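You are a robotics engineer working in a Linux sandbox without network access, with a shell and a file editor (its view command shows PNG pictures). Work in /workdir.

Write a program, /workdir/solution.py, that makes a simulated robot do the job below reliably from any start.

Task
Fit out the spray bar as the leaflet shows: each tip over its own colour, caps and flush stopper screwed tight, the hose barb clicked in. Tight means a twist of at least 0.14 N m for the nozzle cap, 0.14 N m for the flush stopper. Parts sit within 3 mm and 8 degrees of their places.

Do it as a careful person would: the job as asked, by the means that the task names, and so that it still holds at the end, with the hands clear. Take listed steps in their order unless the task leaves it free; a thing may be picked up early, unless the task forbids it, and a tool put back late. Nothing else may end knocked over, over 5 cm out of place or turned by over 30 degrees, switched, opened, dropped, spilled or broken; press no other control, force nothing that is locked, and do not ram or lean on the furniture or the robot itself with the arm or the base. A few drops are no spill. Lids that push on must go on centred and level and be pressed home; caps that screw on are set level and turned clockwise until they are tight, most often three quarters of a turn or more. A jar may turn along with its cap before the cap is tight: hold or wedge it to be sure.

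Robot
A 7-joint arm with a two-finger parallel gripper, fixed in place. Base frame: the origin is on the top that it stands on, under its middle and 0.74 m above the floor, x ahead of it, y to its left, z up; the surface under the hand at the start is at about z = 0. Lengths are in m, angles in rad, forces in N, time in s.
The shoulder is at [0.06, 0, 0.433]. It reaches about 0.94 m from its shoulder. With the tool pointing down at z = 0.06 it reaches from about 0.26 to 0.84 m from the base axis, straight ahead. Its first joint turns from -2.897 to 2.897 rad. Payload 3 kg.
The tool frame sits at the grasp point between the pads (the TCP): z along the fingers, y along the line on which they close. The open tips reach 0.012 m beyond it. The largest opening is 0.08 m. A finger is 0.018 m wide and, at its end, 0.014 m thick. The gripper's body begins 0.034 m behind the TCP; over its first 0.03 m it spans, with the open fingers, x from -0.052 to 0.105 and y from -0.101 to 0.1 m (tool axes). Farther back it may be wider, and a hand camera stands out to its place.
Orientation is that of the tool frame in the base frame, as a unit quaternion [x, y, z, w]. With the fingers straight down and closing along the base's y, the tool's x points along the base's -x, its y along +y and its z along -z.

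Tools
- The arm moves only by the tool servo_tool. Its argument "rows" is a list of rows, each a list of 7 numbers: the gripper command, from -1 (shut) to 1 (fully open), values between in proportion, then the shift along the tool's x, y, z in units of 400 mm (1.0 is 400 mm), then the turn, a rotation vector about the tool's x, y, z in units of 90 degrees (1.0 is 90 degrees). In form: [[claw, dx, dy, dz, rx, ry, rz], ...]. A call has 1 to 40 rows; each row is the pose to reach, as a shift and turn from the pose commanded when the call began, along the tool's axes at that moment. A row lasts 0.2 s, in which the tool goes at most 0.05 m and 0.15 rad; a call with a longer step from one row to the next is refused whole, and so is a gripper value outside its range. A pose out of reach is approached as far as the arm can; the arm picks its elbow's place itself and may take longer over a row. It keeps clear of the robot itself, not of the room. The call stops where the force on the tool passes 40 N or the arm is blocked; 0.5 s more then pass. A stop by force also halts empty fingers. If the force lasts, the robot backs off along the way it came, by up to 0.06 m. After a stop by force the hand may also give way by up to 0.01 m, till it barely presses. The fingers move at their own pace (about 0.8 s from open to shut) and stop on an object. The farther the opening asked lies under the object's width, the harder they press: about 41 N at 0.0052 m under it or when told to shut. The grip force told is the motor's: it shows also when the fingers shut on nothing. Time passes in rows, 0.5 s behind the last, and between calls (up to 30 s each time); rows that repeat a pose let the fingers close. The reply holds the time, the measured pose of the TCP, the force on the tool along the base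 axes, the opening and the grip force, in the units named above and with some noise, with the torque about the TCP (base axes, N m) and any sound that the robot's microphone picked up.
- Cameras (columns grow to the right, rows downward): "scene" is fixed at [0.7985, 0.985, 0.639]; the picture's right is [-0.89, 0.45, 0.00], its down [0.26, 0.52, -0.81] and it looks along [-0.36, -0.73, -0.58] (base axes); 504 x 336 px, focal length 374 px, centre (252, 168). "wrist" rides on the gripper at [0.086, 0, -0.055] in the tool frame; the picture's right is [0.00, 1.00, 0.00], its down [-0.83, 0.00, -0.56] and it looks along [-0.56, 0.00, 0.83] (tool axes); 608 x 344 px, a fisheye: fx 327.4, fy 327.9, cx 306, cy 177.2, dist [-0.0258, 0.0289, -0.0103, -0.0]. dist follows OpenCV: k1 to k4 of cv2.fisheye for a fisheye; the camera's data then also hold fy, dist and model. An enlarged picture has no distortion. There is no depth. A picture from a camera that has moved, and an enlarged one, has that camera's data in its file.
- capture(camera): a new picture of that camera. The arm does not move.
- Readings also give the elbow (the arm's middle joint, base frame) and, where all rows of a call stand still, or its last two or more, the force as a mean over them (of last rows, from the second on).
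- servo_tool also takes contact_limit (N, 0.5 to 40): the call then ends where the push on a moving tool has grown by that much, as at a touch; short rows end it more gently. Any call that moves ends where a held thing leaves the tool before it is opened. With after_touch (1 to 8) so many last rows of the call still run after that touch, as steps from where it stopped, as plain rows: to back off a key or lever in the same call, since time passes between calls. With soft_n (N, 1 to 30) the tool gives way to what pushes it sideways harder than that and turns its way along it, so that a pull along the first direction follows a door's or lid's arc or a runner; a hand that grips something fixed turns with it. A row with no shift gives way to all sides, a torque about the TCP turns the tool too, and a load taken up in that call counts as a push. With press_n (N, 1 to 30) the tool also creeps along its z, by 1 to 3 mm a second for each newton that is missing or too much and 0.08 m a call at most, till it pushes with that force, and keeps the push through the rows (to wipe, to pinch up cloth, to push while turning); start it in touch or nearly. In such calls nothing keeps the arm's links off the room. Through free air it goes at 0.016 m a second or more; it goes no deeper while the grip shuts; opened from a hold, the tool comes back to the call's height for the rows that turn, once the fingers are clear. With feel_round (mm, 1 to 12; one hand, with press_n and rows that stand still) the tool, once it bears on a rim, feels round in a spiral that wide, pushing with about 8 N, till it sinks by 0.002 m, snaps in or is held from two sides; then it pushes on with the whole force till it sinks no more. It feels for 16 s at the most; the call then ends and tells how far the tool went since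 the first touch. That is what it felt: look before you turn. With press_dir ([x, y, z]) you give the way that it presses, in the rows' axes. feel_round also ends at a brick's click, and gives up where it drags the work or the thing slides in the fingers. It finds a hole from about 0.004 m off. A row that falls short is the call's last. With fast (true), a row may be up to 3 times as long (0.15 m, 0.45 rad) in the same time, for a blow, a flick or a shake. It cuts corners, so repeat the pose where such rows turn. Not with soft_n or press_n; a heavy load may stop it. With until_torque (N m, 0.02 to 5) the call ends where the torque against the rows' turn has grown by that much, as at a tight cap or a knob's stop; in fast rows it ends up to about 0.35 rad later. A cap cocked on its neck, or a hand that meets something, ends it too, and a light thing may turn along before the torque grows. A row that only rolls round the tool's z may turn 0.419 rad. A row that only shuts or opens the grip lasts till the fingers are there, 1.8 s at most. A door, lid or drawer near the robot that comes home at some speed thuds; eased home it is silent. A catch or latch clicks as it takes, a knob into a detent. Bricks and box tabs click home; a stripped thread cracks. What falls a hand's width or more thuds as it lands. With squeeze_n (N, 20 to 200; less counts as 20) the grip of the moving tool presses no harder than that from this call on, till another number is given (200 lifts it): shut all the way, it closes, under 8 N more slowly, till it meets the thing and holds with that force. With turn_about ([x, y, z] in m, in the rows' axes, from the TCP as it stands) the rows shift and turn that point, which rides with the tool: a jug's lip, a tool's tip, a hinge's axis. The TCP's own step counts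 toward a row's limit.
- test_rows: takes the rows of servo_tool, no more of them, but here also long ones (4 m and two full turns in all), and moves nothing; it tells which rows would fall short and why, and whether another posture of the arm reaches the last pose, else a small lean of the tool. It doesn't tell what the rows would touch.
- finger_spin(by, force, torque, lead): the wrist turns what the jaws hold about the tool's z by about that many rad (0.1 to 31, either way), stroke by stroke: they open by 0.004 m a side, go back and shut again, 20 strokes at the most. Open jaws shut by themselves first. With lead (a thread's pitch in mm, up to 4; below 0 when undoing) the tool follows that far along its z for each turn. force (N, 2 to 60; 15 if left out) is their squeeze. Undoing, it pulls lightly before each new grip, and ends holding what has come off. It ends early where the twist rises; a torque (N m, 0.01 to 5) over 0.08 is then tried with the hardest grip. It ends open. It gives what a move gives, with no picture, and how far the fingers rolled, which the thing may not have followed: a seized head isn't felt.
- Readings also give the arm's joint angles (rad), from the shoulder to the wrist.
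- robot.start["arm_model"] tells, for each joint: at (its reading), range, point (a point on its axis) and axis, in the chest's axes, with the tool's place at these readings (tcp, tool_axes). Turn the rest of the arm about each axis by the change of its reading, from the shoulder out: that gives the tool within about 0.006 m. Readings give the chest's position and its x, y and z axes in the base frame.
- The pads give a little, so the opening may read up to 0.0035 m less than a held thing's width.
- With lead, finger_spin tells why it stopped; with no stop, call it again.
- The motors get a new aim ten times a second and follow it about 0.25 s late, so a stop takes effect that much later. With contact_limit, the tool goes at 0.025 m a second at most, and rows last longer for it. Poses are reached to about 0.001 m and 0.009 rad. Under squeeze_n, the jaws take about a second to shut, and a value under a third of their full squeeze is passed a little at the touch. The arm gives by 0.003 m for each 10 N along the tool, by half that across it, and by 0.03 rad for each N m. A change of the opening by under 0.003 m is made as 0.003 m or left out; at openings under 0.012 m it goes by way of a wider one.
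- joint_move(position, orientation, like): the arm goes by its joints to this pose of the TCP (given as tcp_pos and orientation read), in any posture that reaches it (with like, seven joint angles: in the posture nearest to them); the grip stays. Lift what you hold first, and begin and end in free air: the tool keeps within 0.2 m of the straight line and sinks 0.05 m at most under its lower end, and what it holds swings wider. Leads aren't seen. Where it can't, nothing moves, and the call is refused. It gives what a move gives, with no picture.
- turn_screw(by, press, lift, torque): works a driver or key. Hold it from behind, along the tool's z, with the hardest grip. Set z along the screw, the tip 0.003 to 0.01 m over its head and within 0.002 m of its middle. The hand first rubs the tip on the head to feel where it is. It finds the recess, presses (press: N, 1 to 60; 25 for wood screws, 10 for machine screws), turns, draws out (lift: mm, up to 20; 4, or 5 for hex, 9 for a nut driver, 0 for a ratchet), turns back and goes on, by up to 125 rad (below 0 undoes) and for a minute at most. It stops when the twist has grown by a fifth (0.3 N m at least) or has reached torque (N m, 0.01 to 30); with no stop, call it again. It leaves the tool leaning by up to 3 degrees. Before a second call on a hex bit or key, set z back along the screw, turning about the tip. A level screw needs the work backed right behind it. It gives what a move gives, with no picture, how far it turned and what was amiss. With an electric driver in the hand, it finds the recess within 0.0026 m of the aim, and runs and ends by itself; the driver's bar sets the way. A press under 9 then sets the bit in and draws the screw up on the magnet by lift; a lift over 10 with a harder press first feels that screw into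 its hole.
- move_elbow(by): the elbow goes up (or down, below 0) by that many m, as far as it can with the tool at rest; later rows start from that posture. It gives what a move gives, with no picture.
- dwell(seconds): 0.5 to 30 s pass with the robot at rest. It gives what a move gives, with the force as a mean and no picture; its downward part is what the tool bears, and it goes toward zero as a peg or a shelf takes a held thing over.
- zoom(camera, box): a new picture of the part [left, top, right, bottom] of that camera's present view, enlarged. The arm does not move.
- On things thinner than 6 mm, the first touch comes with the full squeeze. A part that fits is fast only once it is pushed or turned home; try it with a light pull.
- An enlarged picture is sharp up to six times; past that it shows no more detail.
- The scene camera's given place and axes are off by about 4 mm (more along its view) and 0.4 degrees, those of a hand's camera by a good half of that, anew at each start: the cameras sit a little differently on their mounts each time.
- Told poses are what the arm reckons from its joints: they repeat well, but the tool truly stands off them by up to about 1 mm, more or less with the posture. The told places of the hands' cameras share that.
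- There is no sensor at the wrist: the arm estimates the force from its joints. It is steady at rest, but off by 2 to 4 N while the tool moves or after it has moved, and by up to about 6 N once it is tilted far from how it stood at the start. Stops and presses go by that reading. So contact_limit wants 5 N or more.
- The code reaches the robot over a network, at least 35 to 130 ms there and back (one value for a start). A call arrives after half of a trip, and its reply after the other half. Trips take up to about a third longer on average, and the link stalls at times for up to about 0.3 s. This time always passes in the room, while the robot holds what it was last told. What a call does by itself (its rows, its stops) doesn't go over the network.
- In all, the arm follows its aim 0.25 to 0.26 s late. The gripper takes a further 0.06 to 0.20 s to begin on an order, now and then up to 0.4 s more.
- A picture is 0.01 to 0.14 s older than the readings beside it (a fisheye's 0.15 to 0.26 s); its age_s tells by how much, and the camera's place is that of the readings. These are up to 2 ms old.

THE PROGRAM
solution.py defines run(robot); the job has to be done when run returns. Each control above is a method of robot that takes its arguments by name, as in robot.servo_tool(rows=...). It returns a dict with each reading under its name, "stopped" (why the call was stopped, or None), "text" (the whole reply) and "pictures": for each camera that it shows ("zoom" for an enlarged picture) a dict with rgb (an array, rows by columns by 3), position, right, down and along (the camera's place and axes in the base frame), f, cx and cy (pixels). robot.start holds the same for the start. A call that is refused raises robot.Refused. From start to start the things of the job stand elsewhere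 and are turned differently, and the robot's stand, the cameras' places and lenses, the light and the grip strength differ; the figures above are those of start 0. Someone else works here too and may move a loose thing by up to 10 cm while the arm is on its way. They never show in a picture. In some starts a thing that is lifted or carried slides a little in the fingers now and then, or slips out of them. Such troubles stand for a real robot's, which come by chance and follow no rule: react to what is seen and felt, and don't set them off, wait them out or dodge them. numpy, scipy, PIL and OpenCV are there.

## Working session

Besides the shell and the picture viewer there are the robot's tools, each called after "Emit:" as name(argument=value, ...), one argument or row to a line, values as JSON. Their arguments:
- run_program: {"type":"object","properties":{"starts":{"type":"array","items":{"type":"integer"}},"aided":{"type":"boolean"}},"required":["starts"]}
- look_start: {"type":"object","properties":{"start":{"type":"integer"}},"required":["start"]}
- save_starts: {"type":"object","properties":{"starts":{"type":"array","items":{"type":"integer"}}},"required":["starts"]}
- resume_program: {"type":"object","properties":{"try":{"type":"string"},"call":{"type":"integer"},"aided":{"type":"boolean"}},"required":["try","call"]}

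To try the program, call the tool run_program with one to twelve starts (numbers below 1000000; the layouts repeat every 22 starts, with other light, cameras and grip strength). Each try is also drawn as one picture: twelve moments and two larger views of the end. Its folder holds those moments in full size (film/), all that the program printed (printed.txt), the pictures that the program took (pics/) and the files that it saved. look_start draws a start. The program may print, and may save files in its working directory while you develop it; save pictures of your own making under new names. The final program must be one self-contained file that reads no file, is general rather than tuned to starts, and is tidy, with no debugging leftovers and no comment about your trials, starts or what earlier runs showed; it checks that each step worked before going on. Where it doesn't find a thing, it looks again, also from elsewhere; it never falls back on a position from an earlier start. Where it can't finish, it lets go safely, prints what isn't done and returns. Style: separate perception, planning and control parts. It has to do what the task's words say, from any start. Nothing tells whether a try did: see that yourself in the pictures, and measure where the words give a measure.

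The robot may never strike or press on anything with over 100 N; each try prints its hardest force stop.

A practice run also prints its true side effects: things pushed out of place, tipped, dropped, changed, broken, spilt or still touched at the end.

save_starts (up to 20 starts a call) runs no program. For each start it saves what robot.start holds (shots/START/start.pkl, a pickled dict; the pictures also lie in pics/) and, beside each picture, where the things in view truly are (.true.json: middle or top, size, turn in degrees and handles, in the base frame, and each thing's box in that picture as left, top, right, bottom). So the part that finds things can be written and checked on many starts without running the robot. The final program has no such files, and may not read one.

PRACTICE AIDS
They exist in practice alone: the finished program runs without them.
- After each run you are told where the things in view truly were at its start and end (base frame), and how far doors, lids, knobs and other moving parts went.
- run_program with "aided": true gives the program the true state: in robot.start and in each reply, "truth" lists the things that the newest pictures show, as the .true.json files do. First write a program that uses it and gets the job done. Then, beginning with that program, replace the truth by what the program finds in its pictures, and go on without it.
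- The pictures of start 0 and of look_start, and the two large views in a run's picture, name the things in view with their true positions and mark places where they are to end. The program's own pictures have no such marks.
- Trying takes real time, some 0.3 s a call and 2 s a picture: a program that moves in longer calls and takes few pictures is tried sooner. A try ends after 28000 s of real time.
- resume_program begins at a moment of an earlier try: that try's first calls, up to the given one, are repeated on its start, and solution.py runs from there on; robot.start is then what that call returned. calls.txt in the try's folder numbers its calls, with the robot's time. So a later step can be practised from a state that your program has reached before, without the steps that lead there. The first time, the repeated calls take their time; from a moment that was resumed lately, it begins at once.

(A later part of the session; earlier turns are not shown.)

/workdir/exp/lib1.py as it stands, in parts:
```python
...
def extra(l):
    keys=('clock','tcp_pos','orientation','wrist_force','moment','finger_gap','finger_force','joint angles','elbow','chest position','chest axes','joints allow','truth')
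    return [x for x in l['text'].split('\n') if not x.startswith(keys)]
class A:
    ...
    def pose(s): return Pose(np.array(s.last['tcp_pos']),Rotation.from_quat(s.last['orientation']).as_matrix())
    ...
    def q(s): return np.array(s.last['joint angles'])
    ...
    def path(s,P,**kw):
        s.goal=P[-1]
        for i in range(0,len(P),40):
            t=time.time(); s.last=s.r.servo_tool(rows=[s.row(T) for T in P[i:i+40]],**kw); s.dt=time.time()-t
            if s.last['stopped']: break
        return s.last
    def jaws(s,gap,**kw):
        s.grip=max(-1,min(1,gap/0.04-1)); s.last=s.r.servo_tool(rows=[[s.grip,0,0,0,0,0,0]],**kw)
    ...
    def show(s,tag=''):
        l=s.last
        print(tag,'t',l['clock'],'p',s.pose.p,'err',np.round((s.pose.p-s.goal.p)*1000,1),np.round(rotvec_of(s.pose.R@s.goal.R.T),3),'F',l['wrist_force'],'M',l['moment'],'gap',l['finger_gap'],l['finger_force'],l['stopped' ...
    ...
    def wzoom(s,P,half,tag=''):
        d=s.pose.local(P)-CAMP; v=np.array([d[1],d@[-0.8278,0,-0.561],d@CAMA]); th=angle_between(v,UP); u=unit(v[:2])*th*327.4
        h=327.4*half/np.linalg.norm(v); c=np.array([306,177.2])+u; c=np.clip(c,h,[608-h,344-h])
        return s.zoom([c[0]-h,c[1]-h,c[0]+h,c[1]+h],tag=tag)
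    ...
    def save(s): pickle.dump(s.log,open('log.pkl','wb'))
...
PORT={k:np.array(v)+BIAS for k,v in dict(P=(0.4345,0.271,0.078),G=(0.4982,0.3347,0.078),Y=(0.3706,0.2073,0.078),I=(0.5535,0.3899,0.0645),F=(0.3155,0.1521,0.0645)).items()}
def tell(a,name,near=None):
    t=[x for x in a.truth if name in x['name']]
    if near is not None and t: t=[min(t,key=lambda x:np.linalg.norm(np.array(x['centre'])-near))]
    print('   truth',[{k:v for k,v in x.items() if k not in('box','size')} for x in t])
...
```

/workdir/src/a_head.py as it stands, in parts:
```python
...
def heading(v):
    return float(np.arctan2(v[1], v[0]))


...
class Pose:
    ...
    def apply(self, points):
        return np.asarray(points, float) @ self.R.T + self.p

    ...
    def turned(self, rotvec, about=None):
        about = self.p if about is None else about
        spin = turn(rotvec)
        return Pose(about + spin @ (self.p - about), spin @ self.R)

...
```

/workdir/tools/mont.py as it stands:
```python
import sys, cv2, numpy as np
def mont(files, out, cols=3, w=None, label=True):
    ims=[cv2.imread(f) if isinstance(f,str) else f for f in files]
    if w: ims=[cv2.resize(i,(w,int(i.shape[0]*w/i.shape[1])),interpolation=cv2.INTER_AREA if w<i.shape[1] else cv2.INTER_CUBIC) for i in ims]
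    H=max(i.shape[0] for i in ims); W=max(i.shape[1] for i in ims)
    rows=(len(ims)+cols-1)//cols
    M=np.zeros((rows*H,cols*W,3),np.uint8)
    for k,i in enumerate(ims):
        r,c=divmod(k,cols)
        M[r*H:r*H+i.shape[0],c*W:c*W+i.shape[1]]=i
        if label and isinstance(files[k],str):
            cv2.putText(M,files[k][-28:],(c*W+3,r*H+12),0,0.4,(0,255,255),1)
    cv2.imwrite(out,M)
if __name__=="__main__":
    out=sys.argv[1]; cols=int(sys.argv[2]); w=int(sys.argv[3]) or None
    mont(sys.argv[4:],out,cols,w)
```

Emit:
resume_program(
  try="008_start0",
  call=73,
  aided=true,
)

```text
start 0: the program ran to its end; ended at 132 s after 6 calls; force stops 0; side effects: none; picture: runs/009_start0/film.png
truly, at the start (base frame, m): nozzle strainer middle [0.694, 0.371, 0.017], turned -89.0 degrees; rubber seal middle [0.682, 0.548, 0.017], turned -135.0 degrees; green nozzle tip middle [0.196, -0.02, 0.013], turned 160.0 degrees; nozzle strainer middle [0.632, 0.335, 0.017], turned 43.0 degrees; rubber seal middle [0.647, 0.513, 0.017], turned -135.0 degrees; purple nozzle tip middle [0.368, 0.1, 0.008], turned -150.0 degrees; nozzle strainer middle [0.48, 0.233, 0.017], turned 107.0 degrees; rubber seal middle [0.612, 0.477, 0.017], turned -135.0 degrees; yellow nozzle tip middle [0.41, 0.168, 0.008], turned 42.0 degrees; nozzle cap middle [0.253, -0.091, 0.01], turned 83.0 degrees; nozzle cap middle [0.246, 0.192, 0.01], turned -120.0 degrees; nozzle cap middle [0.427, 0.087, 0.01], turned 28.0 degrees; hose barb middle [0.38, 0.376, 0.009], turned -170.0 degrees; flush stopper middle [0.473, 0.451, 0.008], turned 131.0 degrees; orange nozzle tip middle [0.249, 0.016, 0.019], turned -135.0 degrees; leaflet middle [0.682, 0.124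, 0.133], turned -138.0 degrees
truly, at the end (base frame, m): nozzle strainer middle [0.694, 0.371, 0.017], turned -89.0 degrees; rubber seal middle [0.682, 0.548, 0.017], turned -135.0 degrees; green nozzle tip middle [0.196, -0.02, 0.013], turned 160.0 degrees; nozzle strainer middle [0.632, 0.335, 0.017], turned 43.0 degrees; rubber seal middle [0.647, 0.513, 0.017], turned -135.0 degrees; purple nozzle tip middle [0.435, 0.273, 0.089], turned -151.0 degrees; yellow nozzle tip middle [0.41, 0.168, 0.008], turned 42.0 degrees; nozzle cap middle [0.253, -0.091, 0.01], turned 83.0 degrees; nozzle cap middle [0.246, 0.192, 0.01], turned -120.0 degrees; nozzle cap middle [0.435, 0.272, 0.078], turned -21.0 degrees; hose barb middle [0.38, 0.376, 0.009], turned -170.0 degrees; flush stopper middle [0.473, 0.451, 0.008], turned 131.0 degrees; leaflet middle [0.682, 0.124, 0.133], turned -138.0 degrees; orange nozzle tip middle [0.249, 0.016, 0.019], turned -135.0 degrees
start t 78.4 p [0.4355 0.2711 0.0891] err [-0.1  0.   0. ] [-0.001 -0.002  0.   ] F [0.6, 0.3, 1.1] M [0.21, -0.21, -0.01] gap 0.0293 41.3  ['mean force: [0.66, 0.17, 1.2]']
[ 0.635  0.538 -0.007  2.443  0.014  0.161  1.41 ] []
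turn 0.4 q7 1.69 t 79.4 p [0.4352 0.2709 0.089 ] err [-0.4 -0.2 -0.1] [-0.003 -0.001 -0.402] F [-2.5, -0.3, 6.0] M [-0.07, -0.3, -0.11] gap 0.0293 41.8  
turn 0.8 q7 1.96 t 80.4 p [0.4349 0.2707 0.089 ] err [-0.7 -0.4 -0.1] [ 0.     0.    -0.799] F [-3.0, -2.1, 3.5] M [-0.12, 0.09, -0.07] gap 0.0293 40.6  
   truth [{'name': 'nozzle cap', 'centre': [0.435, 0.272, 0.082], 'yaw': -90.0, 'tilt': 0, 'foot_top_z': [0.072, 0.092]}]
clock: 131.1
tcp_pos: [0.4352, 0.2714, 0.0855]
orientation: [0.498, 0.867, -0.001, 0.0]
wrist_force: [0.2, 0.0, 0.2]
mean force: [-0.03, -0.01, 0.31]
moment: [-0.09, -0.15, -0.1]
finger_gap: 0.0462
finger_force: 0.0
joint angles: [0.843, 0.56, -0.14, 2.423, 0.414, 0.18, 1.36]
elbow: [0.226, 0.1699, 0.657]
chest position: [-0.0002, 0.0002, 0.4331]
chest axes: [[1.0, 0.0, 0.0], [0.0, 1.0, 0.0], [0.0, 0.0, 1.0]]
fingers rolled: 12.008
strokes: 5
   truth [{'name': 'nozzle cap', 'centre': [0.435, 0.272, 0.078], 'yaw': -21.0, 'tilt': 0, 'foot_top_z': [0.068, 0.088]}]
```

View /workdir/runs/009_start0/film.png

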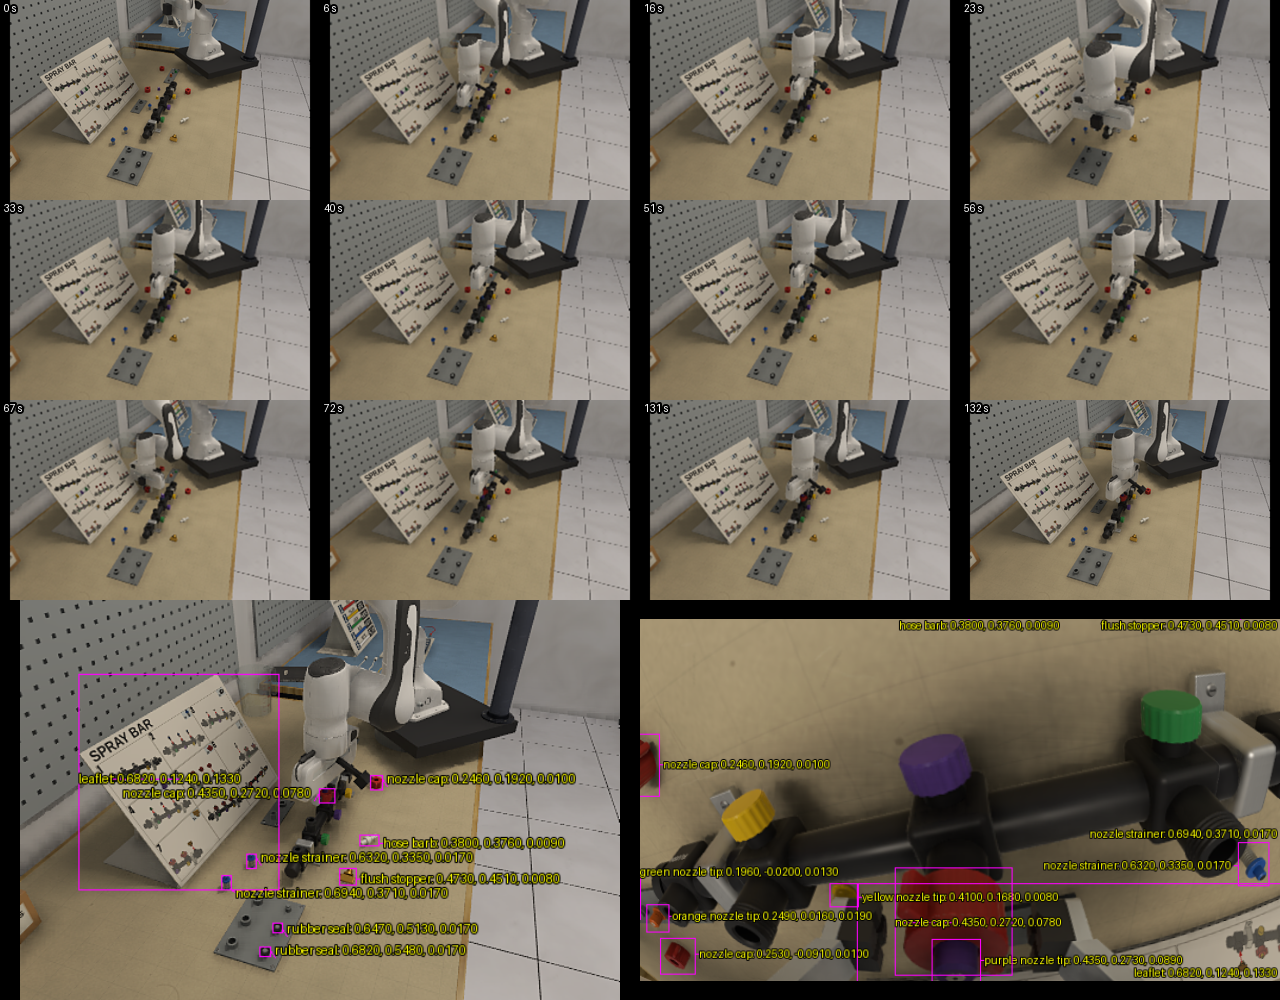

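```bash
cd /workdir && ls runs/009_start0 runs/009_start0/pics; cat runs/009_start0/calls.txt | tail -8; python3 tools/mont.py /tmp/m.png 2 0 $(ls runs/009_start0/pics/*zoom*.png | tail -2)
```

```text
runs/009_start0:
calls.txt
film
film.png
log.pkl
pics
printed.txt
solution.py

runs/009_start0/pics:
087_zoom.json
087_zoom.png
092_zoom.json
092_zoom.png
095_zoom.json
095_zoom.png
72 76.9 s servo_tool
73 77.3 s zoom
74 78.4 s dwell
75 79.4 s servo_tool
76 80.4 s servo_tool
77 80.7 s zoom
78 131.1 s finger_spin
79 131.5 s zoom
```

View /tmp/m.png

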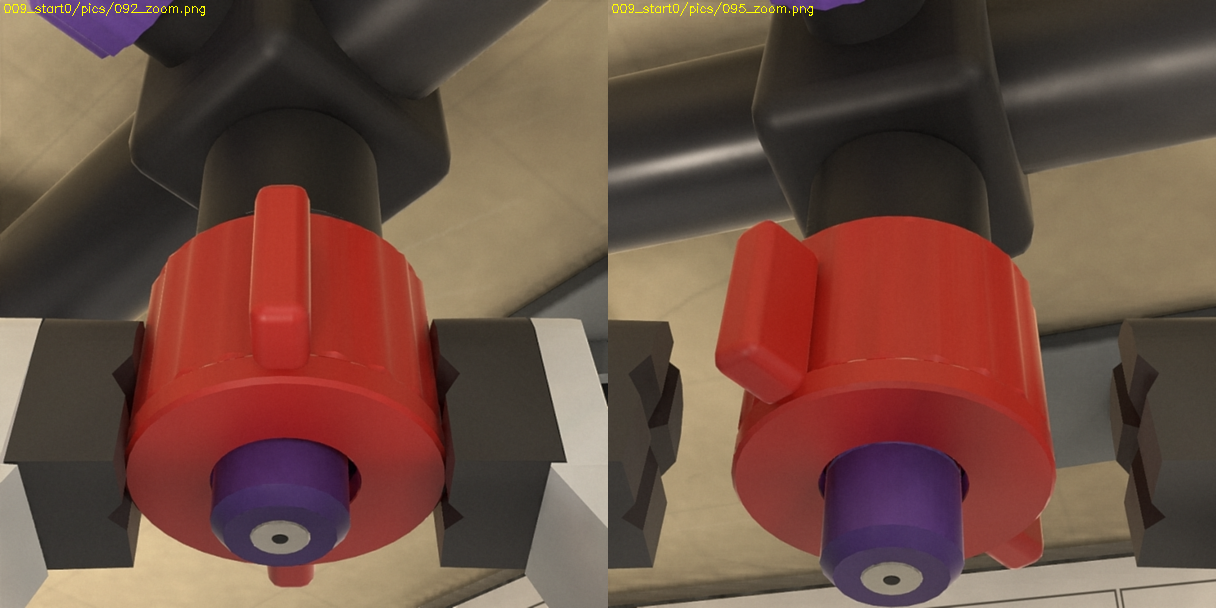

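```bash
cd /workdir && cat > exp/e5.py <<'E'
def run(robot):
    a=A(robot); P=PORT['P']
    a.last=robot.dwell(seconds=0.5); a.grip=-1
    a.show('start'); print(a.q)
    tot=0; T0=a.pose; done=False
    for stroke in range(8):
        a.jaws(0.056); T=a.pose; a.path([T.turned([0,0,np.pi*k/8]) for k in range(1,9)]); a.jaws(0.0); a.show('regrip')
        for k in range(4):
            rows=[[-1,0,0,0,0,0,np.pi/12*(i+1)/(np.pi/2)] for i in range(3)]
            a.last=robot.servo_tool(rows=rows,press_n=6,until_torque=0.25); tot+=np.pi/4
            a.show('turn %.1f q7 %.2f'%(tot,a.q[6]))
            if a.last['stopped']: done=True; break
        if done: break
    a.last=robot.dwell(seconds=0.5); a.show('dwell')
    a.wzoom(a.pose.apply([0,0,0.015]),0.03,'cap on'); tell(a,'cap',P)
    a.jaws(0.056); a.last=robot.dwell(seconds=0.5); a.show('open')
    a.wzoom(a.pose.apply([0,0,0.015]),0.03,'cap on'); tell(a,'cap',P)
    a.save()
E
cat src/a_head.py src/kin.py exp/lib1.py exp/e5.py > solution.py
```

```text
(no output)
```

Emit:
resume_program(
  try="008_start0",
  call=73,
  aided=true,
)

```text
start 0: the program ran to its end; ended at 124 s after 34 calls; force stops 0; side effects: none; picture: runs/010_start0/film.png
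truly, at the start (base frame, m): nozzle strainer middle [0.694, 0.371, 0.017], turned -89.0 degrees; rubber seal middle [0.682, 0.548, 0.017], turned -135.0 degrees; green nozzle tip middle [0.196, -0.02, 0.013], turned 160.0 degrees; nozzle strainer middle [0.632, 0.335, 0.017], turned 43.0 degrees; rubber seal middle [0.647, 0.513, 0.017], turned -135.0 degrees; purple nozzle tip middle [0.368, 0.1, 0.008], turned -150.0 degrees; nozzle strainer middle [0.48, 0.233, 0.017], turned 107.0 degrees; rubber seal middle [0.612, 0.477, 0.017], turned -135.0 degrees; yellow nozzle tip middle [0.41, 0.168, 0.008], turned 42.0 degrees; nozzle cap middle [0.253, -0.091, 0.01], turned 83.0 degrees; nozzle cap middle [0.246, 0.192, 0.01], turned -120.0 degrees; nozzle cap middle [0.427, 0.087, 0.01], turned 28.0 degrees; hose barb middle [0.38, 0.376, 0.009], turned -170.0 degrees; flush stopper middle [0.473, 0.451, 0.008], turned 131.0 degrees; orange nozzle tip middle [0.249, 0.016, 0.019], turned -135.0 degrees; leaflet middle [0.682, 0.124, 0.133], turned -138.0 degrees
truly, at the end (base frame, m): nozzle strainer middle [0.694, 0.371, 0.017], turned -89.0 degrees; rubber seal middle [0.682, 0.548, 0.017], turned -135.0 degrees; nozzle strainer middle [0.632, 0.335, 0.017], turned 43.0 degrees; rubber seal middle [0.647, 0.513, 0.017], turned -135.0 degrees; purple nozzle tip middle [0.435, 0.273, 0.089], turned -151.0 degrees; yellow nozzle tip middle [0.41, 0.168, 0.008], turned 42.0 degrees; nozzle cap middle [0.246, 0.192, 0.01], turned -120.0 degrees; nozzle cap middle [0.435, 0.272, 0.078], turned -30.0 degrees; hose barb middle [0.38, 0.376, 0.009], turned -170.0 degrees; flush stopper middle [0.473, 0.451, 0.008], turned 131.0 degrees; leaflet middle [0.682,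 0.124, 0.133], turned -138.0 degrees
4342 0.2723 0.0853] err [ 0.   0.1 -3. ] [0.004 0.009 3.139] F [-3.2, 2.5, 4.2] M [0.11, -0.21, -0.11] gap 0.0293 40.7  
regrip t 104.8 p [0.4346 0.272  0.0837] err [ 0.4 -0.3 -1.5] [-0.005  0.004  0.011] F [-1.8, 1.0, 1.2] M [0.05, -0.04, -0.11] gap 0.0295 41.3  ['mean force: [-1.27, 0.83, 1.28]']
turn 7.1 q7 -0.40 t 106.0 p [0.4348 0.272  0.0834] err [ 0.6 -0.3 -1.8] [-0.003  0.004 -0.777] F [-0.5, 3.4, 2.5] M [-0.09, 0.05, -0.12] gap 0.0295 41.3  
turn 7.9 q7 0.20 t 107.2 p [0.435  0.272  0.0832] err [ 0.8 -0.3 -2. ] [-0.002  0.005 -1.563] F [-1.6, 3.3, 4.1] M [-0.08, -0.17, -0.15] gap 0.0295 41.2  
turn 8.6 q7 0.76 t 108.4 p [0.435  0.272  0.0828] err [ 0.8 -0.3 -2.4] [-0.     0.008 -2.35 ] F [0.1, 1.1, 4.7] M [0.36, -0.06, -0.19] gap 0.0295 40.8  
turn 9.4 q7 1.30 t 109.5 p [0.435  0.2718 0.0826] err [ 0.8 -0.5 -2.6] [-0.002  0.004 -3.137] F [0.5, -0.4, 6.3] M [-0.05, 0.08, -0.12] gap 0.0295 40.8  
regrip t 114.5 p [0.4351 0.2717 0.0805] err [ 0.2  0.  -2. ] [-0.01   0.002 -0.002] F [1.0, 0.4, 0.7] M [0.0, -0.15, -0.05] gap 0.0295 41.4  ['mean force: [0.3, 0.17, 1.17]']
turn 10.2 q7 -0.41 t 115.8 p [0.4349 0.2716 0.0802] err [ 0.  -0.1 -2.3] [-0.006  0.005 -0.79 ] F [-4.7, -0.8, 9.0] M [0.1, 0.17, -0.11] gap 0.0295 41.2  
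turn 11.0 q7 0.18 t 117.4 p [0.4348 0.2717 0.08  ] err [-0.1  0.  -2.5] [-0.002  0.008 -1.567] F [-4.2, 0.2, 6.6] M [0.12, 0.27, -0.21] gap 0.0295 40.0  
turn 11.8 q7 0.73 t 118.6 p [0.4347 0.2717 0.0796] err [-0.2  0.  -2.9] [ 0.003  0.008 -2.355] F [-5.0, 3.1, 6.6] M [0.19, -0.03, -0.18] gap 0.0293 41.1  
turn 12.6 q7 1.10 t 119.9 p [0.4348 0.2718 0.0795] err [-0.1  0.1 -3. ] [ 0.005  0.005 -2.885] F [0.0, 0.9, 1.0] M [-0.2, -0.1, -0.18] gap 0.0293 41.0 stopped in row 3: the torque grew by the amount asked; the commanded pose is now the measured one ['stopped in row 3: the torque grew by the amount asked; the commanded pose is now the measured one']
dwell t 121.0 p [0.4347 0.2718 0.0795] err [-0.2  0.1 -3. ] [ 0.005  0.005 -2.885] F [0.0, 0.2, 0.9] M [-0.18, -0.09, -0.21] gap 0.0293 41.2  ['mean force: [-0.02, 0.42, 1.05]']
   truth [{'name': 'nozzle cap', 'centre': [0.435, 0.272, 0.078], 'yaw': -30.0, 'tilt': 0, 'foot_top_z': [0.068, 0.088]}]
open t 123.6 p [0.4347 0.2718 0.0795] err [-0.2  0.1 -3. ] [ 0.005  0.005 -2.885] F [0.5, 0.6, 0.2] M [-0.08, 0.03, 0.01] gap 0.0562 0.1  ['mean force: [0.5, 0.5, 0.27]']
   truth [{'name': 'nozzle cap', 'centre': [0.435, 0.272, 0.078], 'yaw': -30.0, 'tilt': 0, 'foot_top_z': [0.068, 0.088]}]
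```

```bash
cd /workdir && cat runs/010_start0/printed.txt | cut -c1-330
```

```text
start t 78.4 p [0.4354 0.2713 0.0892] err [-0.1  0.   0. ] [-0.001 -0.002  0.   ] F [0.3, 0.0, 1.4] M [0.22, -0.22, -0.02] gap 0.0293 41.1  ['mean force: [0.66, 0.18, 1.2]']
[ 0.635  0.538 -0.007  2.443  0.014  0.161  1.41 ]
regrip t 83.5 p [0.4353 0.2715 0.0891] err [-0.1  0.2 -0.1] [ 0.    -0.     0.003] F [1.2, 0.0, 0.0] M [-0.15, -0.09, -0.07] gap 0.0293 41.1  ['mean force: [0.96, -0.01, 0.27]']
turn 0.8 q7 -0.36 t 84.7 p [0.4349 0.2711 0.0889] err [-0.5 -0.2 -0.3] [-0.003  0.001 -0.787] F [-0.8, 0.3, 6.2] M [-0.1, 0.08, -0.17] gap 0.0293 41.4  
turn 1.6 q7 0.24 t 86.0 p [0.4344 0.2714 0.0887] err [-1.   0.1 -0.5] [-0.002  0.006 -1.567] F [-3.8, 0.9, 6.3] M [-0.08, 0.01, -0.16] gap 0.0293 41.2  
turn 2.4 q7 0.81 t 87.5 p [0.4339 0.2719 0.0884] err [-1.5  0.6 -0.8] [-0.002  0.008 -2.353] F [-2.9, 0.4, 4.8] M [-0.01, 0.04, -0.16] gap 0.0293 41.0  
turn 3.1 q7 1.37 t 88.7 p [0.4342 0.2722 0.0883] err [-1.2  0.9 -0.9] [ 0.002 -0.004  3.14 ] F [-2.6, 2.4, 4.5] M [0.33, -0.14, -0.17] gap 0.0293 41.1  
regrip t 93.7 p [0.4353 0.2715 0.0862] err [ 1.1 -0.7 -2.1] [-0.002  0.005  0.006] F [0.7, 0.4, 1.3] M [-0.04, -0.01, -0.29] gap 0.0293 41.2  ['mean force: [0.53, 0.4, 1.27]']
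turn 3.9 q7 -0.39 t 94.9 p [0.4348 0.2713 0.086 ] err [ 0.6 -0.9 -2.3] [-0.004  0.002 -0.781] F [-1.5, -1.7, 5.5] M [0.19, 0.09, -0.19] gap 0.0293 41.2  
turn 4.7 q7 0.22 t 96.5 p [0.4344 0.2714 0.0857] err [ 0.2 -0.8 -2.6] [-0.004  0.001 -1.565] F [-3.1, -0.7, 7.5] M [0.18, 0.13, -0.1] gap 0.0293 41.1  
turn 5.5 q7 0.80 t 97.7 p [0.4342 0.2719 0.0854] err [ 0.  -0.3 -2.9] [-0.006 -0.005 -2.361] F [-1.4, 1.2, 3.1] M [0.23, 0.13, -0.11] gap 0.0293 40.6  
turn 6.3 q7 1.34 t 98.9 p [0.4342 0.2723 0.0853] err [ 0.   0.1 -3. ] [0.004 0.009 3.139] F [-3.2, 2.5, 4.2] M [0.11, -0.21, -0.11] gap 0.0293 40.7  
regrip t 104.8 p [0.4346 0.272  0.0837] err [ 0.4 -0.3 -1.5] [-0.005  0.004  0.011] F [-1.8, 1.0, 1.2] M [0.05, -0.04, -0.11] gap 0.0295 41.3  ['mean force: [-1.27, 0.83, 1.28]']
turn 7.1 q7 -0.40 t 106.0 p [0.4348 0.272  0.0834] err [ 0.6 -0.3 -1.8] [-0.003  0.004 -0.777] F [-0.5, 3.4, 2.5] M [-0.09, 0.05, -0.12] gap 0.0295 41.3  
turn 7.9 q7 0.20 t 107.2 p [0.435  0.272  0.0832] err [ 0.8 -0.3 -2. ] [-0.002  0.005 -1.563] F [-1.6, 3.3, 4.1] M [-0.08, -0.17, -0.15] gap 0.0295 41.2  
turn 8.6 q7 0.76 t 108.4 p [0.435  0.272  0.0828] err [ 0.8 -0.3 -2.4] [-0.     0.008 -2.35 ] F [0.1, 1.1, 4.7] M [0.36, -0.06, -0.19] gap 0.0295 40.8  
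turn 9.4 q7 1.30 t 109.5 p [0.435  0.2718 0.0826] err [ 0.8 -0.5 -2.6] [-0.002  0.004 -3.137] F [0.5, -0.4, 6.3] M [-0.05, 0.08, -0.12] gap 0.0295 40.8  
regrip t 114.5 p [0.4351 0.2717 0.0805] err [ 0.2  0.  -2. ] [-0.01   0.002 -0.002] F [1.0, 0.4, 0.7] M [0.0, -0.15, -0.05] gap 0.0295 41.4  ['mean force: [0.3, 0.17, 1.17]']
turn 10.2 q7 -0.41 t 115.8 p [0.4349 0.2716 0.0802] err [ 0.  -0.1 -2.3] [-0.006  0.005 -0.79 ] F [-4.7, -0.8, 9.0] M [0.1, 0.17, -0.11] gap 0.0295 41.2  
turn 11.0 q7 0.18 t 117.4 p [0.4348 0.2717 0.08  ] err [-0.1  0.  -2.5] [-0.002  0.008 -1.567] F [-4.2, 0.2, 6.6] M [0.12, 0.27, -0.21] gap 0.0295 40.0  
turn 11.8 q7 0.73 t 118.6 p [0.4347 0.2717 0.0796] err [-0.2  0.  -2.9] [ 0.003  0.008 -2.355] F [-5.0, 3.1, 6.6] M [0.19, -0.03, -0.18] gap 0.0293 41.1  
turn 12.6 q7 1.10 t 119.9 p [0.4348 0.2718 0.0795] err [-0.1  0.1 -3. ] [ 0.005  0.005 -2.885] F [0.0, 0.9, 1.0] M [-0.2, -0.1, -0.18] gap 0.0293 41.0 stopped in row 3: the torque grew by the amount asked; the commanded pose is now the measured one ['stopped in row 3: the torque grew by the amount asked; the commanded pose is no
dwell t 121.0 p [0.4347 0.2718 0.0795] err [-0.2  0.1 -3. ] [ 0.005  0.005 -2.885] F [0.0, 0.2, 0.9] M [-0.18, -0.09, -0.21] gap 0.0293 41.2  ['mean force: [-0.02, 0.42, 1.05]']
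   truth [{'name': 'nozzle cap', 'centre': [0.435, 0.272, 0.078], 'yaw': -30.0, 'tilt': 0, 'foot_top_z': [0.068, 0.088]}]
open t 123.6 p [0.4347 0.2718 0.0795] err [-0.2  0.1 -3. ] [ 0.005  0.005 -2.885] F [0.5, 0.6, 0.2] M [-0.08, 0.03, 0.01] gap 0.0562 0.1  ['mean force: [0.5, 0.5, 0.27]']
   truth [{'name': 'nozzle cap', 'centre': [0.435, 0.272, 0.078], 'yaw': -30.0, 'tilt': 0, 'foot_top_z': [0.068, 0.088]}]
```

```bash
cd /workdir && tail -12 runs/010_start0/calls.txt; cat > exp/e5.py <<'E'
def run(robot):
    a=A(robot); P=PORT['P']
    a.last=robot.dwell(seconds=0.5); a.grip=-1
    a.show('start'); print(a.q)
    tot=0
    for k in range(22):
        d=0.1 if k<3 else 0.04
        rows=[[-1,0,0,0,0,0,d/(np.pi/2)]]*3
        a.last=robot.servo_tool(rows=rows); tot+=d
        print('%.2f'%tot, 'yaw %.1f'%np.degrees(heading(a.pose.R[:,0])), a.last['moment'], a.last['wrist_force'], extra(a.last)[1:], a.last['stopped'])
        if k%4==3: a.wzoom(a.pose.apply([0,0,0.015]),0.03,'cap on'); tell(a,'cap',P)
        if a.last['moment'][2]<-0.75: break
    a.jaws(0.056); a.last=robot.dwell(seconds=0.5); a.show('open')
    a.wzoom(a.pose.apply([0,0,0.015]),0.03,'cap on'); tell(a,'cap',P)
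    a.save()
E
cat src/a_head.py src/kin.py exp/lib1.py exp/e5.py > solution.py
```

```text
96 111.1 s servo_tool
97 113.3 s servo_tool
98 114.5 s servo_tool
99 115.8 s servo_tool
100 117.4 s servo_tool
101 118.6 s servo_tool
102 119.9 s servo_tool
103 121.0 s dwell
104 121.3 s zoom
105 122.5 s servo_tool
106 123.6 s dwell
107 124.0 s zoom
```

Emit:
resume_program(
  try="010_start0",
  call=101,
  aided=true,
)

```text
start 0: the program ran to its end; ended at 151 s after 31 calls; force stops 0; side effects: none; picture: runs/011_start0/film.png
truly, at the start (base frame, m): nozzle strainer middle [0.694, 0.371, 0.017], turned -89.0 degrees; rubber seal middle [0.682, 0.548, 0.017], turned -135.0 degrees; green nozzle tip middle [0.196, -0.02, 0.013], turned 160.0 degrees; nozzle strainer middle [0.632, 0.335, 0.017], turned 43.0 degrees; rubber seal middle [0.647, 0.513, 0.017], turned -135.0 degrees; purple nozzle tip middle [0.368, 0.1, 0.008], turned -150.0 degrees; nozzle strainer middle [0.48, 0.233, 0.017], turned 107.0 degrees; rubber seal middle [0.612, 0.477, 0.017], turned -135.0 degrees; yellow nozzle tip middle [0.41, 0.168, 0.008], turned 42.0 degrees; nozzle cap middle [0.253, -0.091, 0.01], turned 83.0 degrees; nozzle cap middle [0.246, 0.192, 0.01], turned -120.0 degrees; nozzle cap middle [0.427, 0.087, 0.01], turned 28.0 degrees; hose barb middle [0.38, 0.376, 0.009], turned -170.0 degrees; flush stopper middle [0.473, 0.451, 0.008], turned 131.0 degrees; orange nozzle tip middle [0.249, 0.016, 0.019], turned -135.0 degrees; leaflet middle [0.682, 0.124, 0.133], turned -138.0 degrees
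truly, at the end (base frame, m): nozzle strainer middle [0.694, 0.371, 0.017], turned -89.0 degrees; rubber seal middle [0.682, 0.548, 0.017], turned -135.0 degrees; green nozzle tip middle [0.196, -0.02, 0.013], turned 160.0 degrees; nozzle strainer middle [0.632, 0.335, 0.017], turned 43.0 degrees; rubber seal middle [0.647, 0.513, 0.017], turned -135.0 degrees; purple nozzle tip middle [0.435, 0.273, 0.089], turned -151.0 degrees; yellow nozzle tip middle [0.41, 0.168, 0.008], turned 42.0 degrees; nozzle cap middle [0.253, -0.091, 0.01], turned 83.0 degrees; nozzle cap middle [0.246, 0.192, 0.01], turned -120.0 degrees; nozzle cap middle [0.435, 0.272, 0.078], turned -45.0 degrees; hose barb middle [0.38, 0.376, 0.009], turned -170.0 degrees; flush stopper middle [0.473, 0.451, 0.008], turned 131.0 degrees; leaflet middle [0.682, 0.124, 0.133], turned -138.0 degrees; orange nozzle tip middle [0.249, 0.016, 0.019], turned -135.0 degrees
start t 119.7 p [0.4346 0.272  0.0796] err [0.1 0.  0. ] [-0.002  0.     0.   ] F [-2.5, -1.5, 6.1] M [-0.03, -0.03, -0.12] gap 0.0293 41.1  ['mean force: [-4.04, 0.58, 7.09]']
[ 0.559  0.569  0.042  2.433 -0.134  0.141  0.735]
0.10 yaw 173.8 [-0.13, -0.01, -0.03] [-4.1, 2.2, 9.0] [] None
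0.20 yaw 167.8 [-0.03, 0.11, -0.03] [-3.9, 1.3, 6.8] [] None
0.30 yaw 162.1 [0.03, 0.04, -0.06] [-3.3, -0.6, 7.3] [] None
0.34 yaw 160.1 [-0.04, 0.04, -0.04] [-3.5, 0.1, 7.7] [] None
   truth [{'name': 'nozzle cap', 'centre': [0.435, 0.272, 0.078], 'yaw': -19.0, 'tilt': 0, 'foot_top_z': [0.068, 0.088]}]
0.38 yaw 157.9 [-0.02, 0.02, -0.03] [-4.3, 0.7, 7.1] [] None
0.42 yaw 155.8 [-0.15, -0.07, 0.09] [-4.8, 1.0, 6.3] [] None
0.46 yaw 153.3 [-0.18, -0.07, 0.07] [-4.5, 0.8, 6.6] [] None
0.50 yaw 151.0 [-0.09, 0.05, 0.11] [-3.4, 0.5, 7.3] [] None
   truth [{'name': 'nozzle cap', 'centre': [0.435, 0.272, 0.078], 'yaw': -28.0, 'tilt': 0, 'foot_top_z': [0.068, 0.088]}]
0.54 yaw 148.8 [-0.05, 0.08, 0.02] [-3.4, 0.4, 6.7] [] None
0.58 yaw 146.6 [0.0, 0.09, -0.02] [-3.9, 0.0, 6.4] [] None
0.62 yaw 144.4 [-0.06, 0.05, -0.02] [-4.3, 0.0, 6.7] [] None
0.66 yaw 142.0 [-0.07, 0.15, -0.01] [-3.7, 0.0, 7.3] [] None
   truth [{'name': 'nozzle cap', 'centre': [0.435, 0.272, 0.078], 'yaw': -37.0, 'tilt': 0, 'foot_top_z': [0.068, 0.088]}]
0.70 yaw 140.0 [-0.08, 0.22, -0.06] [-3.3, 0.4, 8.4] [] None
0.74 yaw 137.7 [0.0, 0.06, 0.0] [-5.3, 0.0, 7.3] [] None
0.78 yaw 135.2 [-0.01, 0.01, 0.02] [-3.9, 0.9, 4.7] [] None
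0.82 yaw 134.1 [0.04, 0.05, 0.74] [-2.7, 0.0, 5.1] [] None
   truth [{'name': 'nozzle cap', 'centre': [0.435, 0.272, 0.078], 'yaw': -45.0, 'tilt': 0, 'foot_top_z': [0.068, 0.088]}]
0.86 yaw 131.8 [0.05, 0.11, 0.69] [-2.1, -0.7, 3.9] [] None
0.90 yaw 129.2 [-0.02, 0.13, 0.7] [-3.0, 0.0, 4.3] [] None
0.94 yaw 127.3 [0.07, 0.15, 0.57] [-3.1, -0.8, 3.9] [] None
0.98 yaw 124.6 [-0.06, 0.05, 0.49] [-0.3, -0.7, 3.4] [] None
   truth [{'name': 'nozzle cap', 'centre': [0.435, 0.272, 0.078], 'yaw': -45.0, 'tilt': 0, 'foot_top_z': [0.068, 0.088]}]
1.02 yaw 122.6 [0.01, 0.0, 0.78] [-1.7, -1.7, 4.2] [] None
1.06 yaw 119.9 [-0.13, 0.01, 0.49] [-1.0, -1.2, 6.5] [] None
open t 150.8 p [0.435  0.2716 0.0796] err [ 0.5 -0.4  0. ] [-0.004  0.003 -1.041] F [1.2, 0.0, 0.7] M [0.03, 0.0, -0.15] gap 0.0557 0.0  ['mean force: [1.07, -0.01, 0.65]']
   truth [{'name': 'nozzle cap', 'centre': [0.435, 0.272, 0.078], 'yaw': -45.0, 'tilt': 0, 'foot_top_z': [0.068, 0.088]}]
```

```bash
cd /workdir && cat runs/011_start0/printed.txt | cut -c1-230
```

```text
start t 119.7 p [0.4346 0.272  0.0796] err [0.1 0.  0. ] [-0.002  0.     0.   ] F [-2.5, -1.5, 6.1] M [-0.03, -0.03, -0.12] gap 0.0293 41.1  ['mean force: [-4.04, 0.58, 7.09]']
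[ 0.559  0.569  0.042  2.433 -0.134  0.141  0.735]
0.10 yaw 173.8 [-0.13, -0.01, -0.03] [-4.1, 2.2, 9.0] [] None
0.20 yaw 167.8 [-0.03, 0.11, -0.03] [-3.9, 1.3, 6.8] [] None
0.30 yaw 162.1 [0.03, 0.04, -0.06] [-3.3, -0.6, 7.3] [] None
0.34 yaw 160.1 [-0.04, 0.04, -0.04] [-3.5, 0.1, 7.7] [] None
   truth [{'name': 'nozzle cap', 'centre': [0.435, 0.272, 0.078], 'yaw': -19.0, 'tilt': 0, 'foot_top_z': [0.068, 0.088]}]
0.38 yaw 157.9 [-0.02, 0.02, -0.03] [-4.3, 0.7, 7.1] [] None
0.42 yaw 155.8 [-0.15, -0.07, 0.09] [-4.8, 1.0, 6.3] [] None
0.46 yaw 153.3 [-0.18, -0.07, 0.07] [-4.5, 0.8, 6.6] [] None
0.50 yaw 151.0 [-0.09, 0.05, 0.11] [-3.4, 0.5, 7.3] [] None
   truth [{'name': 'nozzle cap', 'centre': [0.435, 0.272, 0.078], 'yaw': -28.0, 'tilt': 0, 'foot_top_z': [0.068, 0.088]}]
0.54 yaw 148.8 [-0.05, 0.08, 0.02] [-3.4, 0.4, 6.7] [] None
0.58 yaw 146.6 [0.0, 0.09, -0.02] [-3.9, 0.0, 6.4] [] None
0.62 yaw 144.4 [-0.06, 0.05, -0.02] [-4.3, 0.0, 6.7] [] None
0.66 yaw 142.0 [-0.07, 0.15, -0.01] [-3.7, 0.0, 7.3] [] None
   truth [{'name': 'nozzle cap', 'centre': [0.435, 0.272, 0.078], 'yaw': -37.0, 'tilt': 0, 'foot_top_z': [0.068, 0.088]}]
0.70 yaw 140.0 [-0.08, 0.22, -0.06] [-3.3, 0.4, 8.4] [] None
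0.74 yaw 137.7 [0.0, 0.06, 0.0] [-5.3, 0.0, 7.3] [] None
0.78 yaw 135.2 [-0.01, 0.01, 0.02] [-3.9, 0.9, 4.7] [] None
0.82 yaw 134.1 [0.04, 0.05, 0.74] [-2.7, 0.0, 5.1] [] None
   truth [{'name': 'nozzle cap', 'centre': [0.435, 0.272, 0.078], 'yaw': -45.0, 'tilt': 0, 'foot_top_z': [0.068, 0.088]}]
0.86 yaw 131.8 [0.05, 0.11, 0.69] [-2.1, -0.7, 3.9] [] None
0.90 yaw 129.2 [-0.02, 0.13, 0.7] [-3.0, 0.0, 4.3] [] None
0.94 yaw 127.3 [0.07, 0.15, 0.57] [-3.1, -0.8, 3.9] [] None
0.98 yaw 124.6 [-0.06, 0.05, 0.49] [-0.3, -0.7, 3.4] [] None
   truth [{'name': 'nozzle cap', 'centre': [0.435, 0.272, 0.078], 'yaw': -45.0, 'tilt': 0, 'foot_top_z': [0.068, 0.088]}]
1.02 yaw 122.6 [0.01, 0.0, 0.78] [-1.7, -1.7, 4.2] [] None
1.06 yaw 119.9 [-0.13, 0.01, 0.49] [-1.0, -1.2, 6.5] [] None
open t 150.8 p [0.435  0.2716 0.0796] err [ 0.5 -0.4  0. ] [-0.004  0.003 -1.041] F [1.2, 0.0, 0.7] M [0.03, 0.0, -0.15] gap 0.0557 0.0  ['mean force: [1.07, -0.01, 0.65]']
   truth [{'name': 'nozzle cap', 'centre': [0.435, 0.272, 0.078], 'yaw': -45.0, 'tilt': 0, 'foot_top_z': [0.068, 0.088]}]
```

```bash
cd /workdir
export PYTHONPATH=$PYTHONPATH:.; python3 - <<'E'
import pickle,cv2,numpy as np
from tools.mont import mont
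L=pickle.load(open('runs/007_start0/log.pkl','rb'))
print([l['tag'] for l in L])
ims=[l['pic']['rgb'][...,::-1].copy() for l in L if l['tag'] in('barb','stopper','seal','portI','portF')]
for l in L:
    if l['tag'] in('barb','stopper'): print(l['tag'],np.round(l['pic']['position'],3),np.round(l['pic']['right'],2))
mont(ims[:16],'/tmp/m.png',4,380)
E
```

```text
['hand', 'hand', 'hand', 'hand', 'portF', 'portF', 'portF', 'portF', 'portY', 'portY', 'portY', 'portY', 'portY', 'portP', 'portP', 'portP', 'portP', 'portP', 'portG', 'portG', 'portG', 'portG', 'portG', 'portI', 'portI', 'portI', 'portI', 'portI', 'seal', 'seal', 'seal', 'seal', 'stopper', 'stopper', 'stopper', 'stopper', 'barb', 'barb', 'barb', 'barb', 'cap', 'cap', 'cap', 'strainer', 'strainer', 'tip', 'tip']
stopper [0.386 0.584 0.093] [0.84 0.54 0.  ]
stopper [0.46  0.462 0.188] [0.65 0.76 0.  ]
stopper [0.313 0.45  0.092] [ 0.  1. -0.]
stopper [0.466 0.35  0.158] [-1.    0.07 -0.  ]
barb [0.293 0.509 0.091] [ 0.84  0.54 -0.  ]
barb [0.366 0.386 0.188] [0.65 0.76 0.  ]
barb [0.22  0.376 0.091] [ 0.  1. -0.]
barb [0.373 0.275 0.158] [-1.    0.07  0.  ]
```

View /tmp/m.png

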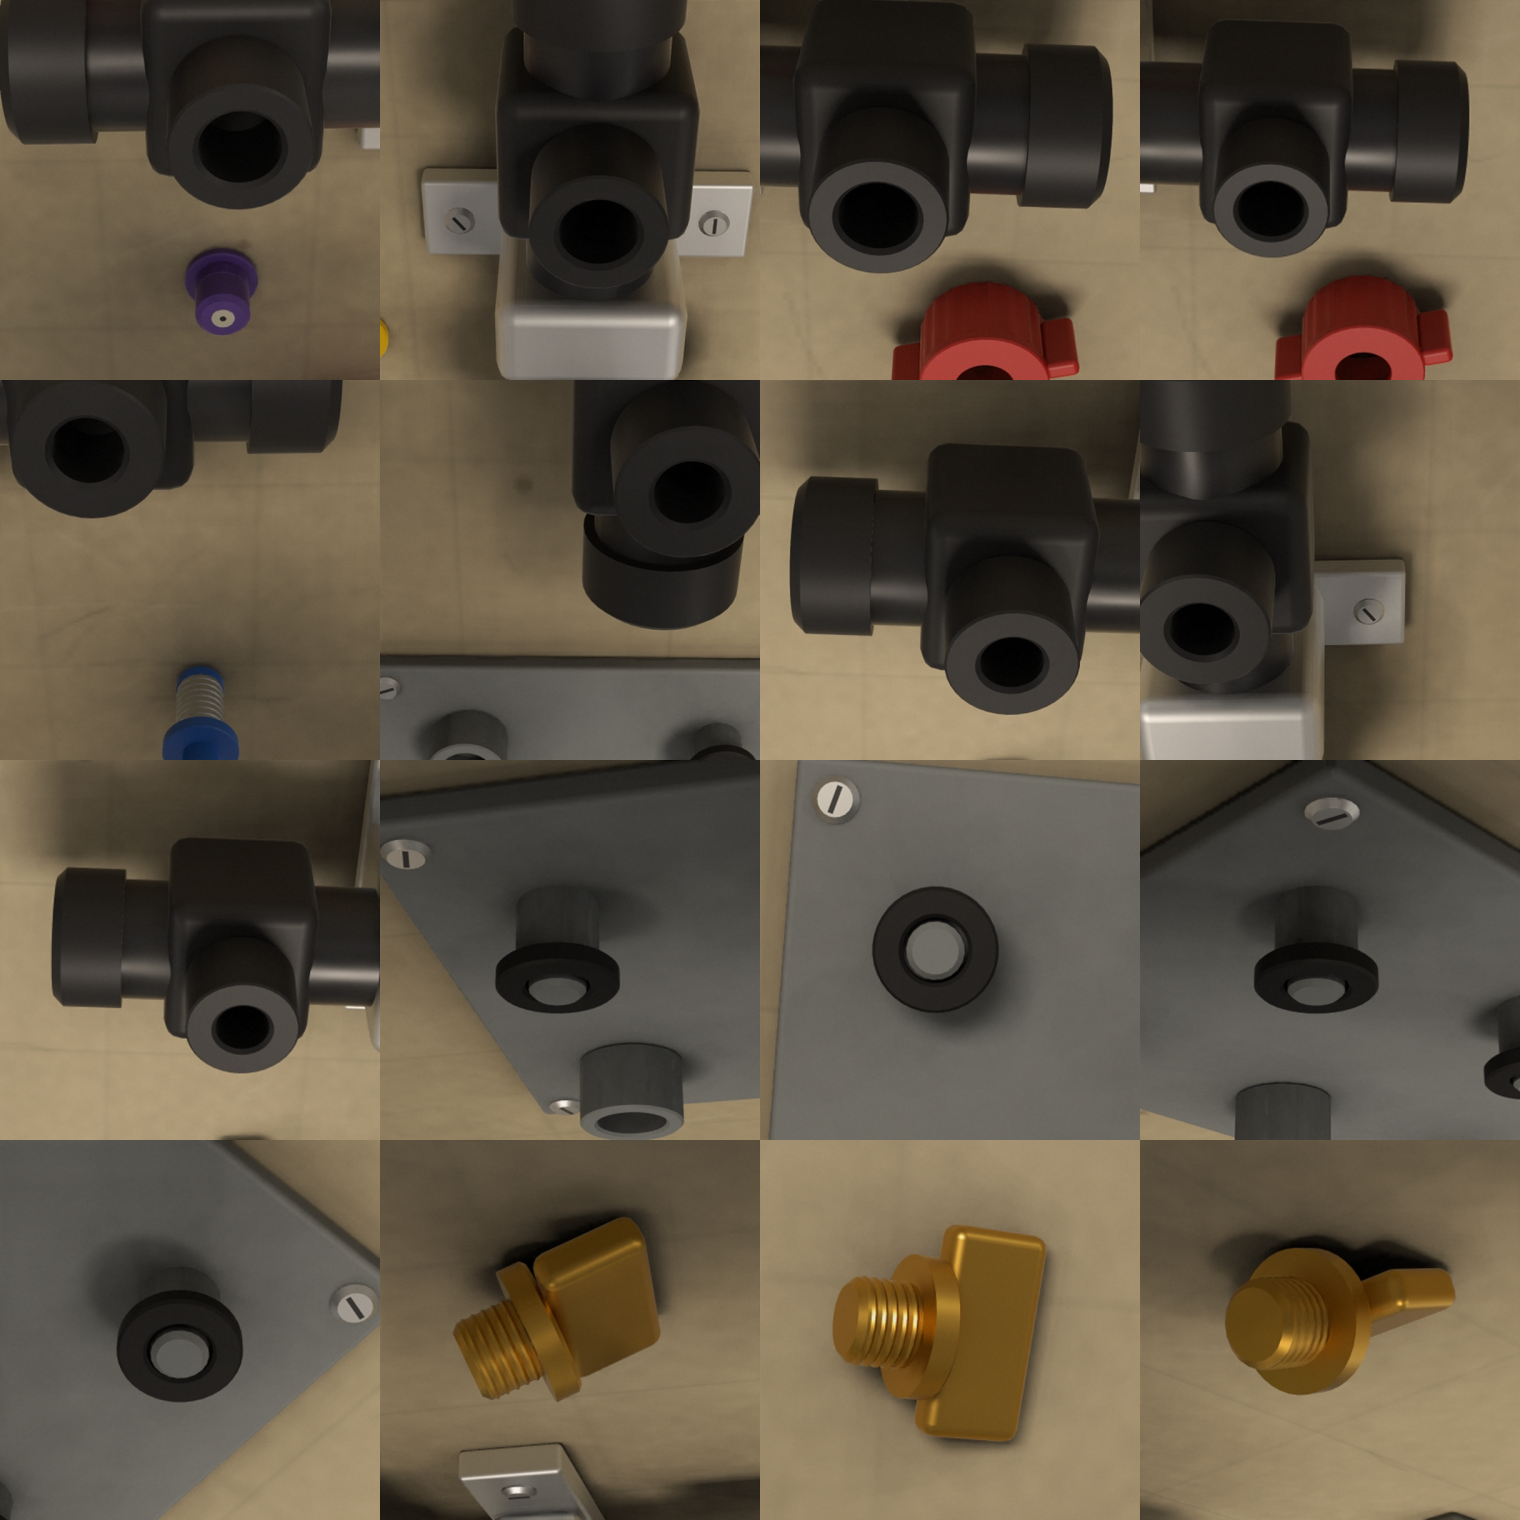

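```bash
cd /workdir && export PYTHONPATH=$PYTHONPATH:.; cat > tools/layouts.py <<'E'
import json,pickle,numpy as np,glob
def things(s):
    T=[]
    for c in('scene','wrist'):
        for t in json.load(open(f'shots/{s}/pics/000_{c}.true.json'))['things']:
            if not any(u['name']==t['name'] and np.linalg.norm(np.array(u['centre'])-t['centre'])<0.004 for u in T): T.append(t)
    return T
def start(s): return pickle.load(open(f'shots/{s}/start.pkl','rb'))
def frame(s):
    S=np.array([t['centre'][:2] for t in things(s) if 'seal' in t['name']])
    S=S[np.argsort(np.linalg.norm(S,axis=1))]
    u=S[-1]-S[0]; a=np.round(np.arctan2(u[1],u[0])/(np.pi/4))*np.pi/4
    return S.mean(0),a
if __name__=='__main__':
  for s in range(22):
    T=things(s); o,a=frame(s); R=np.array([[np.cos(a),np.sin(a)],[-np.sin(a),np.cos(a)]])
    bar=o+R.T@[-0.32,-0.02]; st=start(s)
    print(s,len(T),'ang',round(np.degrees(a)),'bar',np.round(bar,2),'tcp',np.round(st['tcp_pos'],2),'rel',np.round(R@(np.array(st['tcp_pos'][:2])-bar),2),'base in bar',np.round(R@(-bar),2),st['orientation'])
E
python3 tools/layouts.py; python3 tools/mont.py /tmp/m.png 4 400 shots/{1,2,3,4,5,6,7,8,9,10,11,12,13,14,15,16}/pics/000_scene.png
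```

```text
0 16 ang 45 bar [0.43 0.27] tcp [0.35 0.22 0.37] rel [-0.1   0.02] base in bar [-0.5   0.11] [0.0, 1.0, 0.0, 0.0]
1 16 ang 45 bar [0.47 0.17] tcp [0.5  0.06 0.29] rel [-0.06 -0.1 ] base in bar [-0.45  0.22] [0.001, 1.0, 0.0, 0.0]
2 16 ang 0 bar [ 0.45 -0.21] tcp [ 0.37 -0.32  0.27] rel [-0.08 -0.11] base in bar [-0.45  0.21] [0.0, 1.0, 0.0, 0.0]Traceback (most recent call last):
  File "/workdir/tools/layouts.py", line 16, in <module>
    T=things(s); o,a=frame(s); R=np.array([[np.cos(a),np.sin(a)],[-np.sin(a),np.cos(a)]])
                     ~~~~~^^^
  File "/workdir/tools/layouts.py", line 11, in frame
    S=S[np.argsort(np.linalg.norm(S,axis=1))]
                   ~~~~~~~~~~~~~~^^^^^^^^^^
    return sqrt(add.reduce(s, axis=axis, keepdims=keepdims))
                ~~~~~~~~~~^^^^^^^^^^^^^^^^^^^^^^^^^^^^^^^^^
numpy.exceptions.AxisError: axis 1 is out of bounds for array of dimension 1
```

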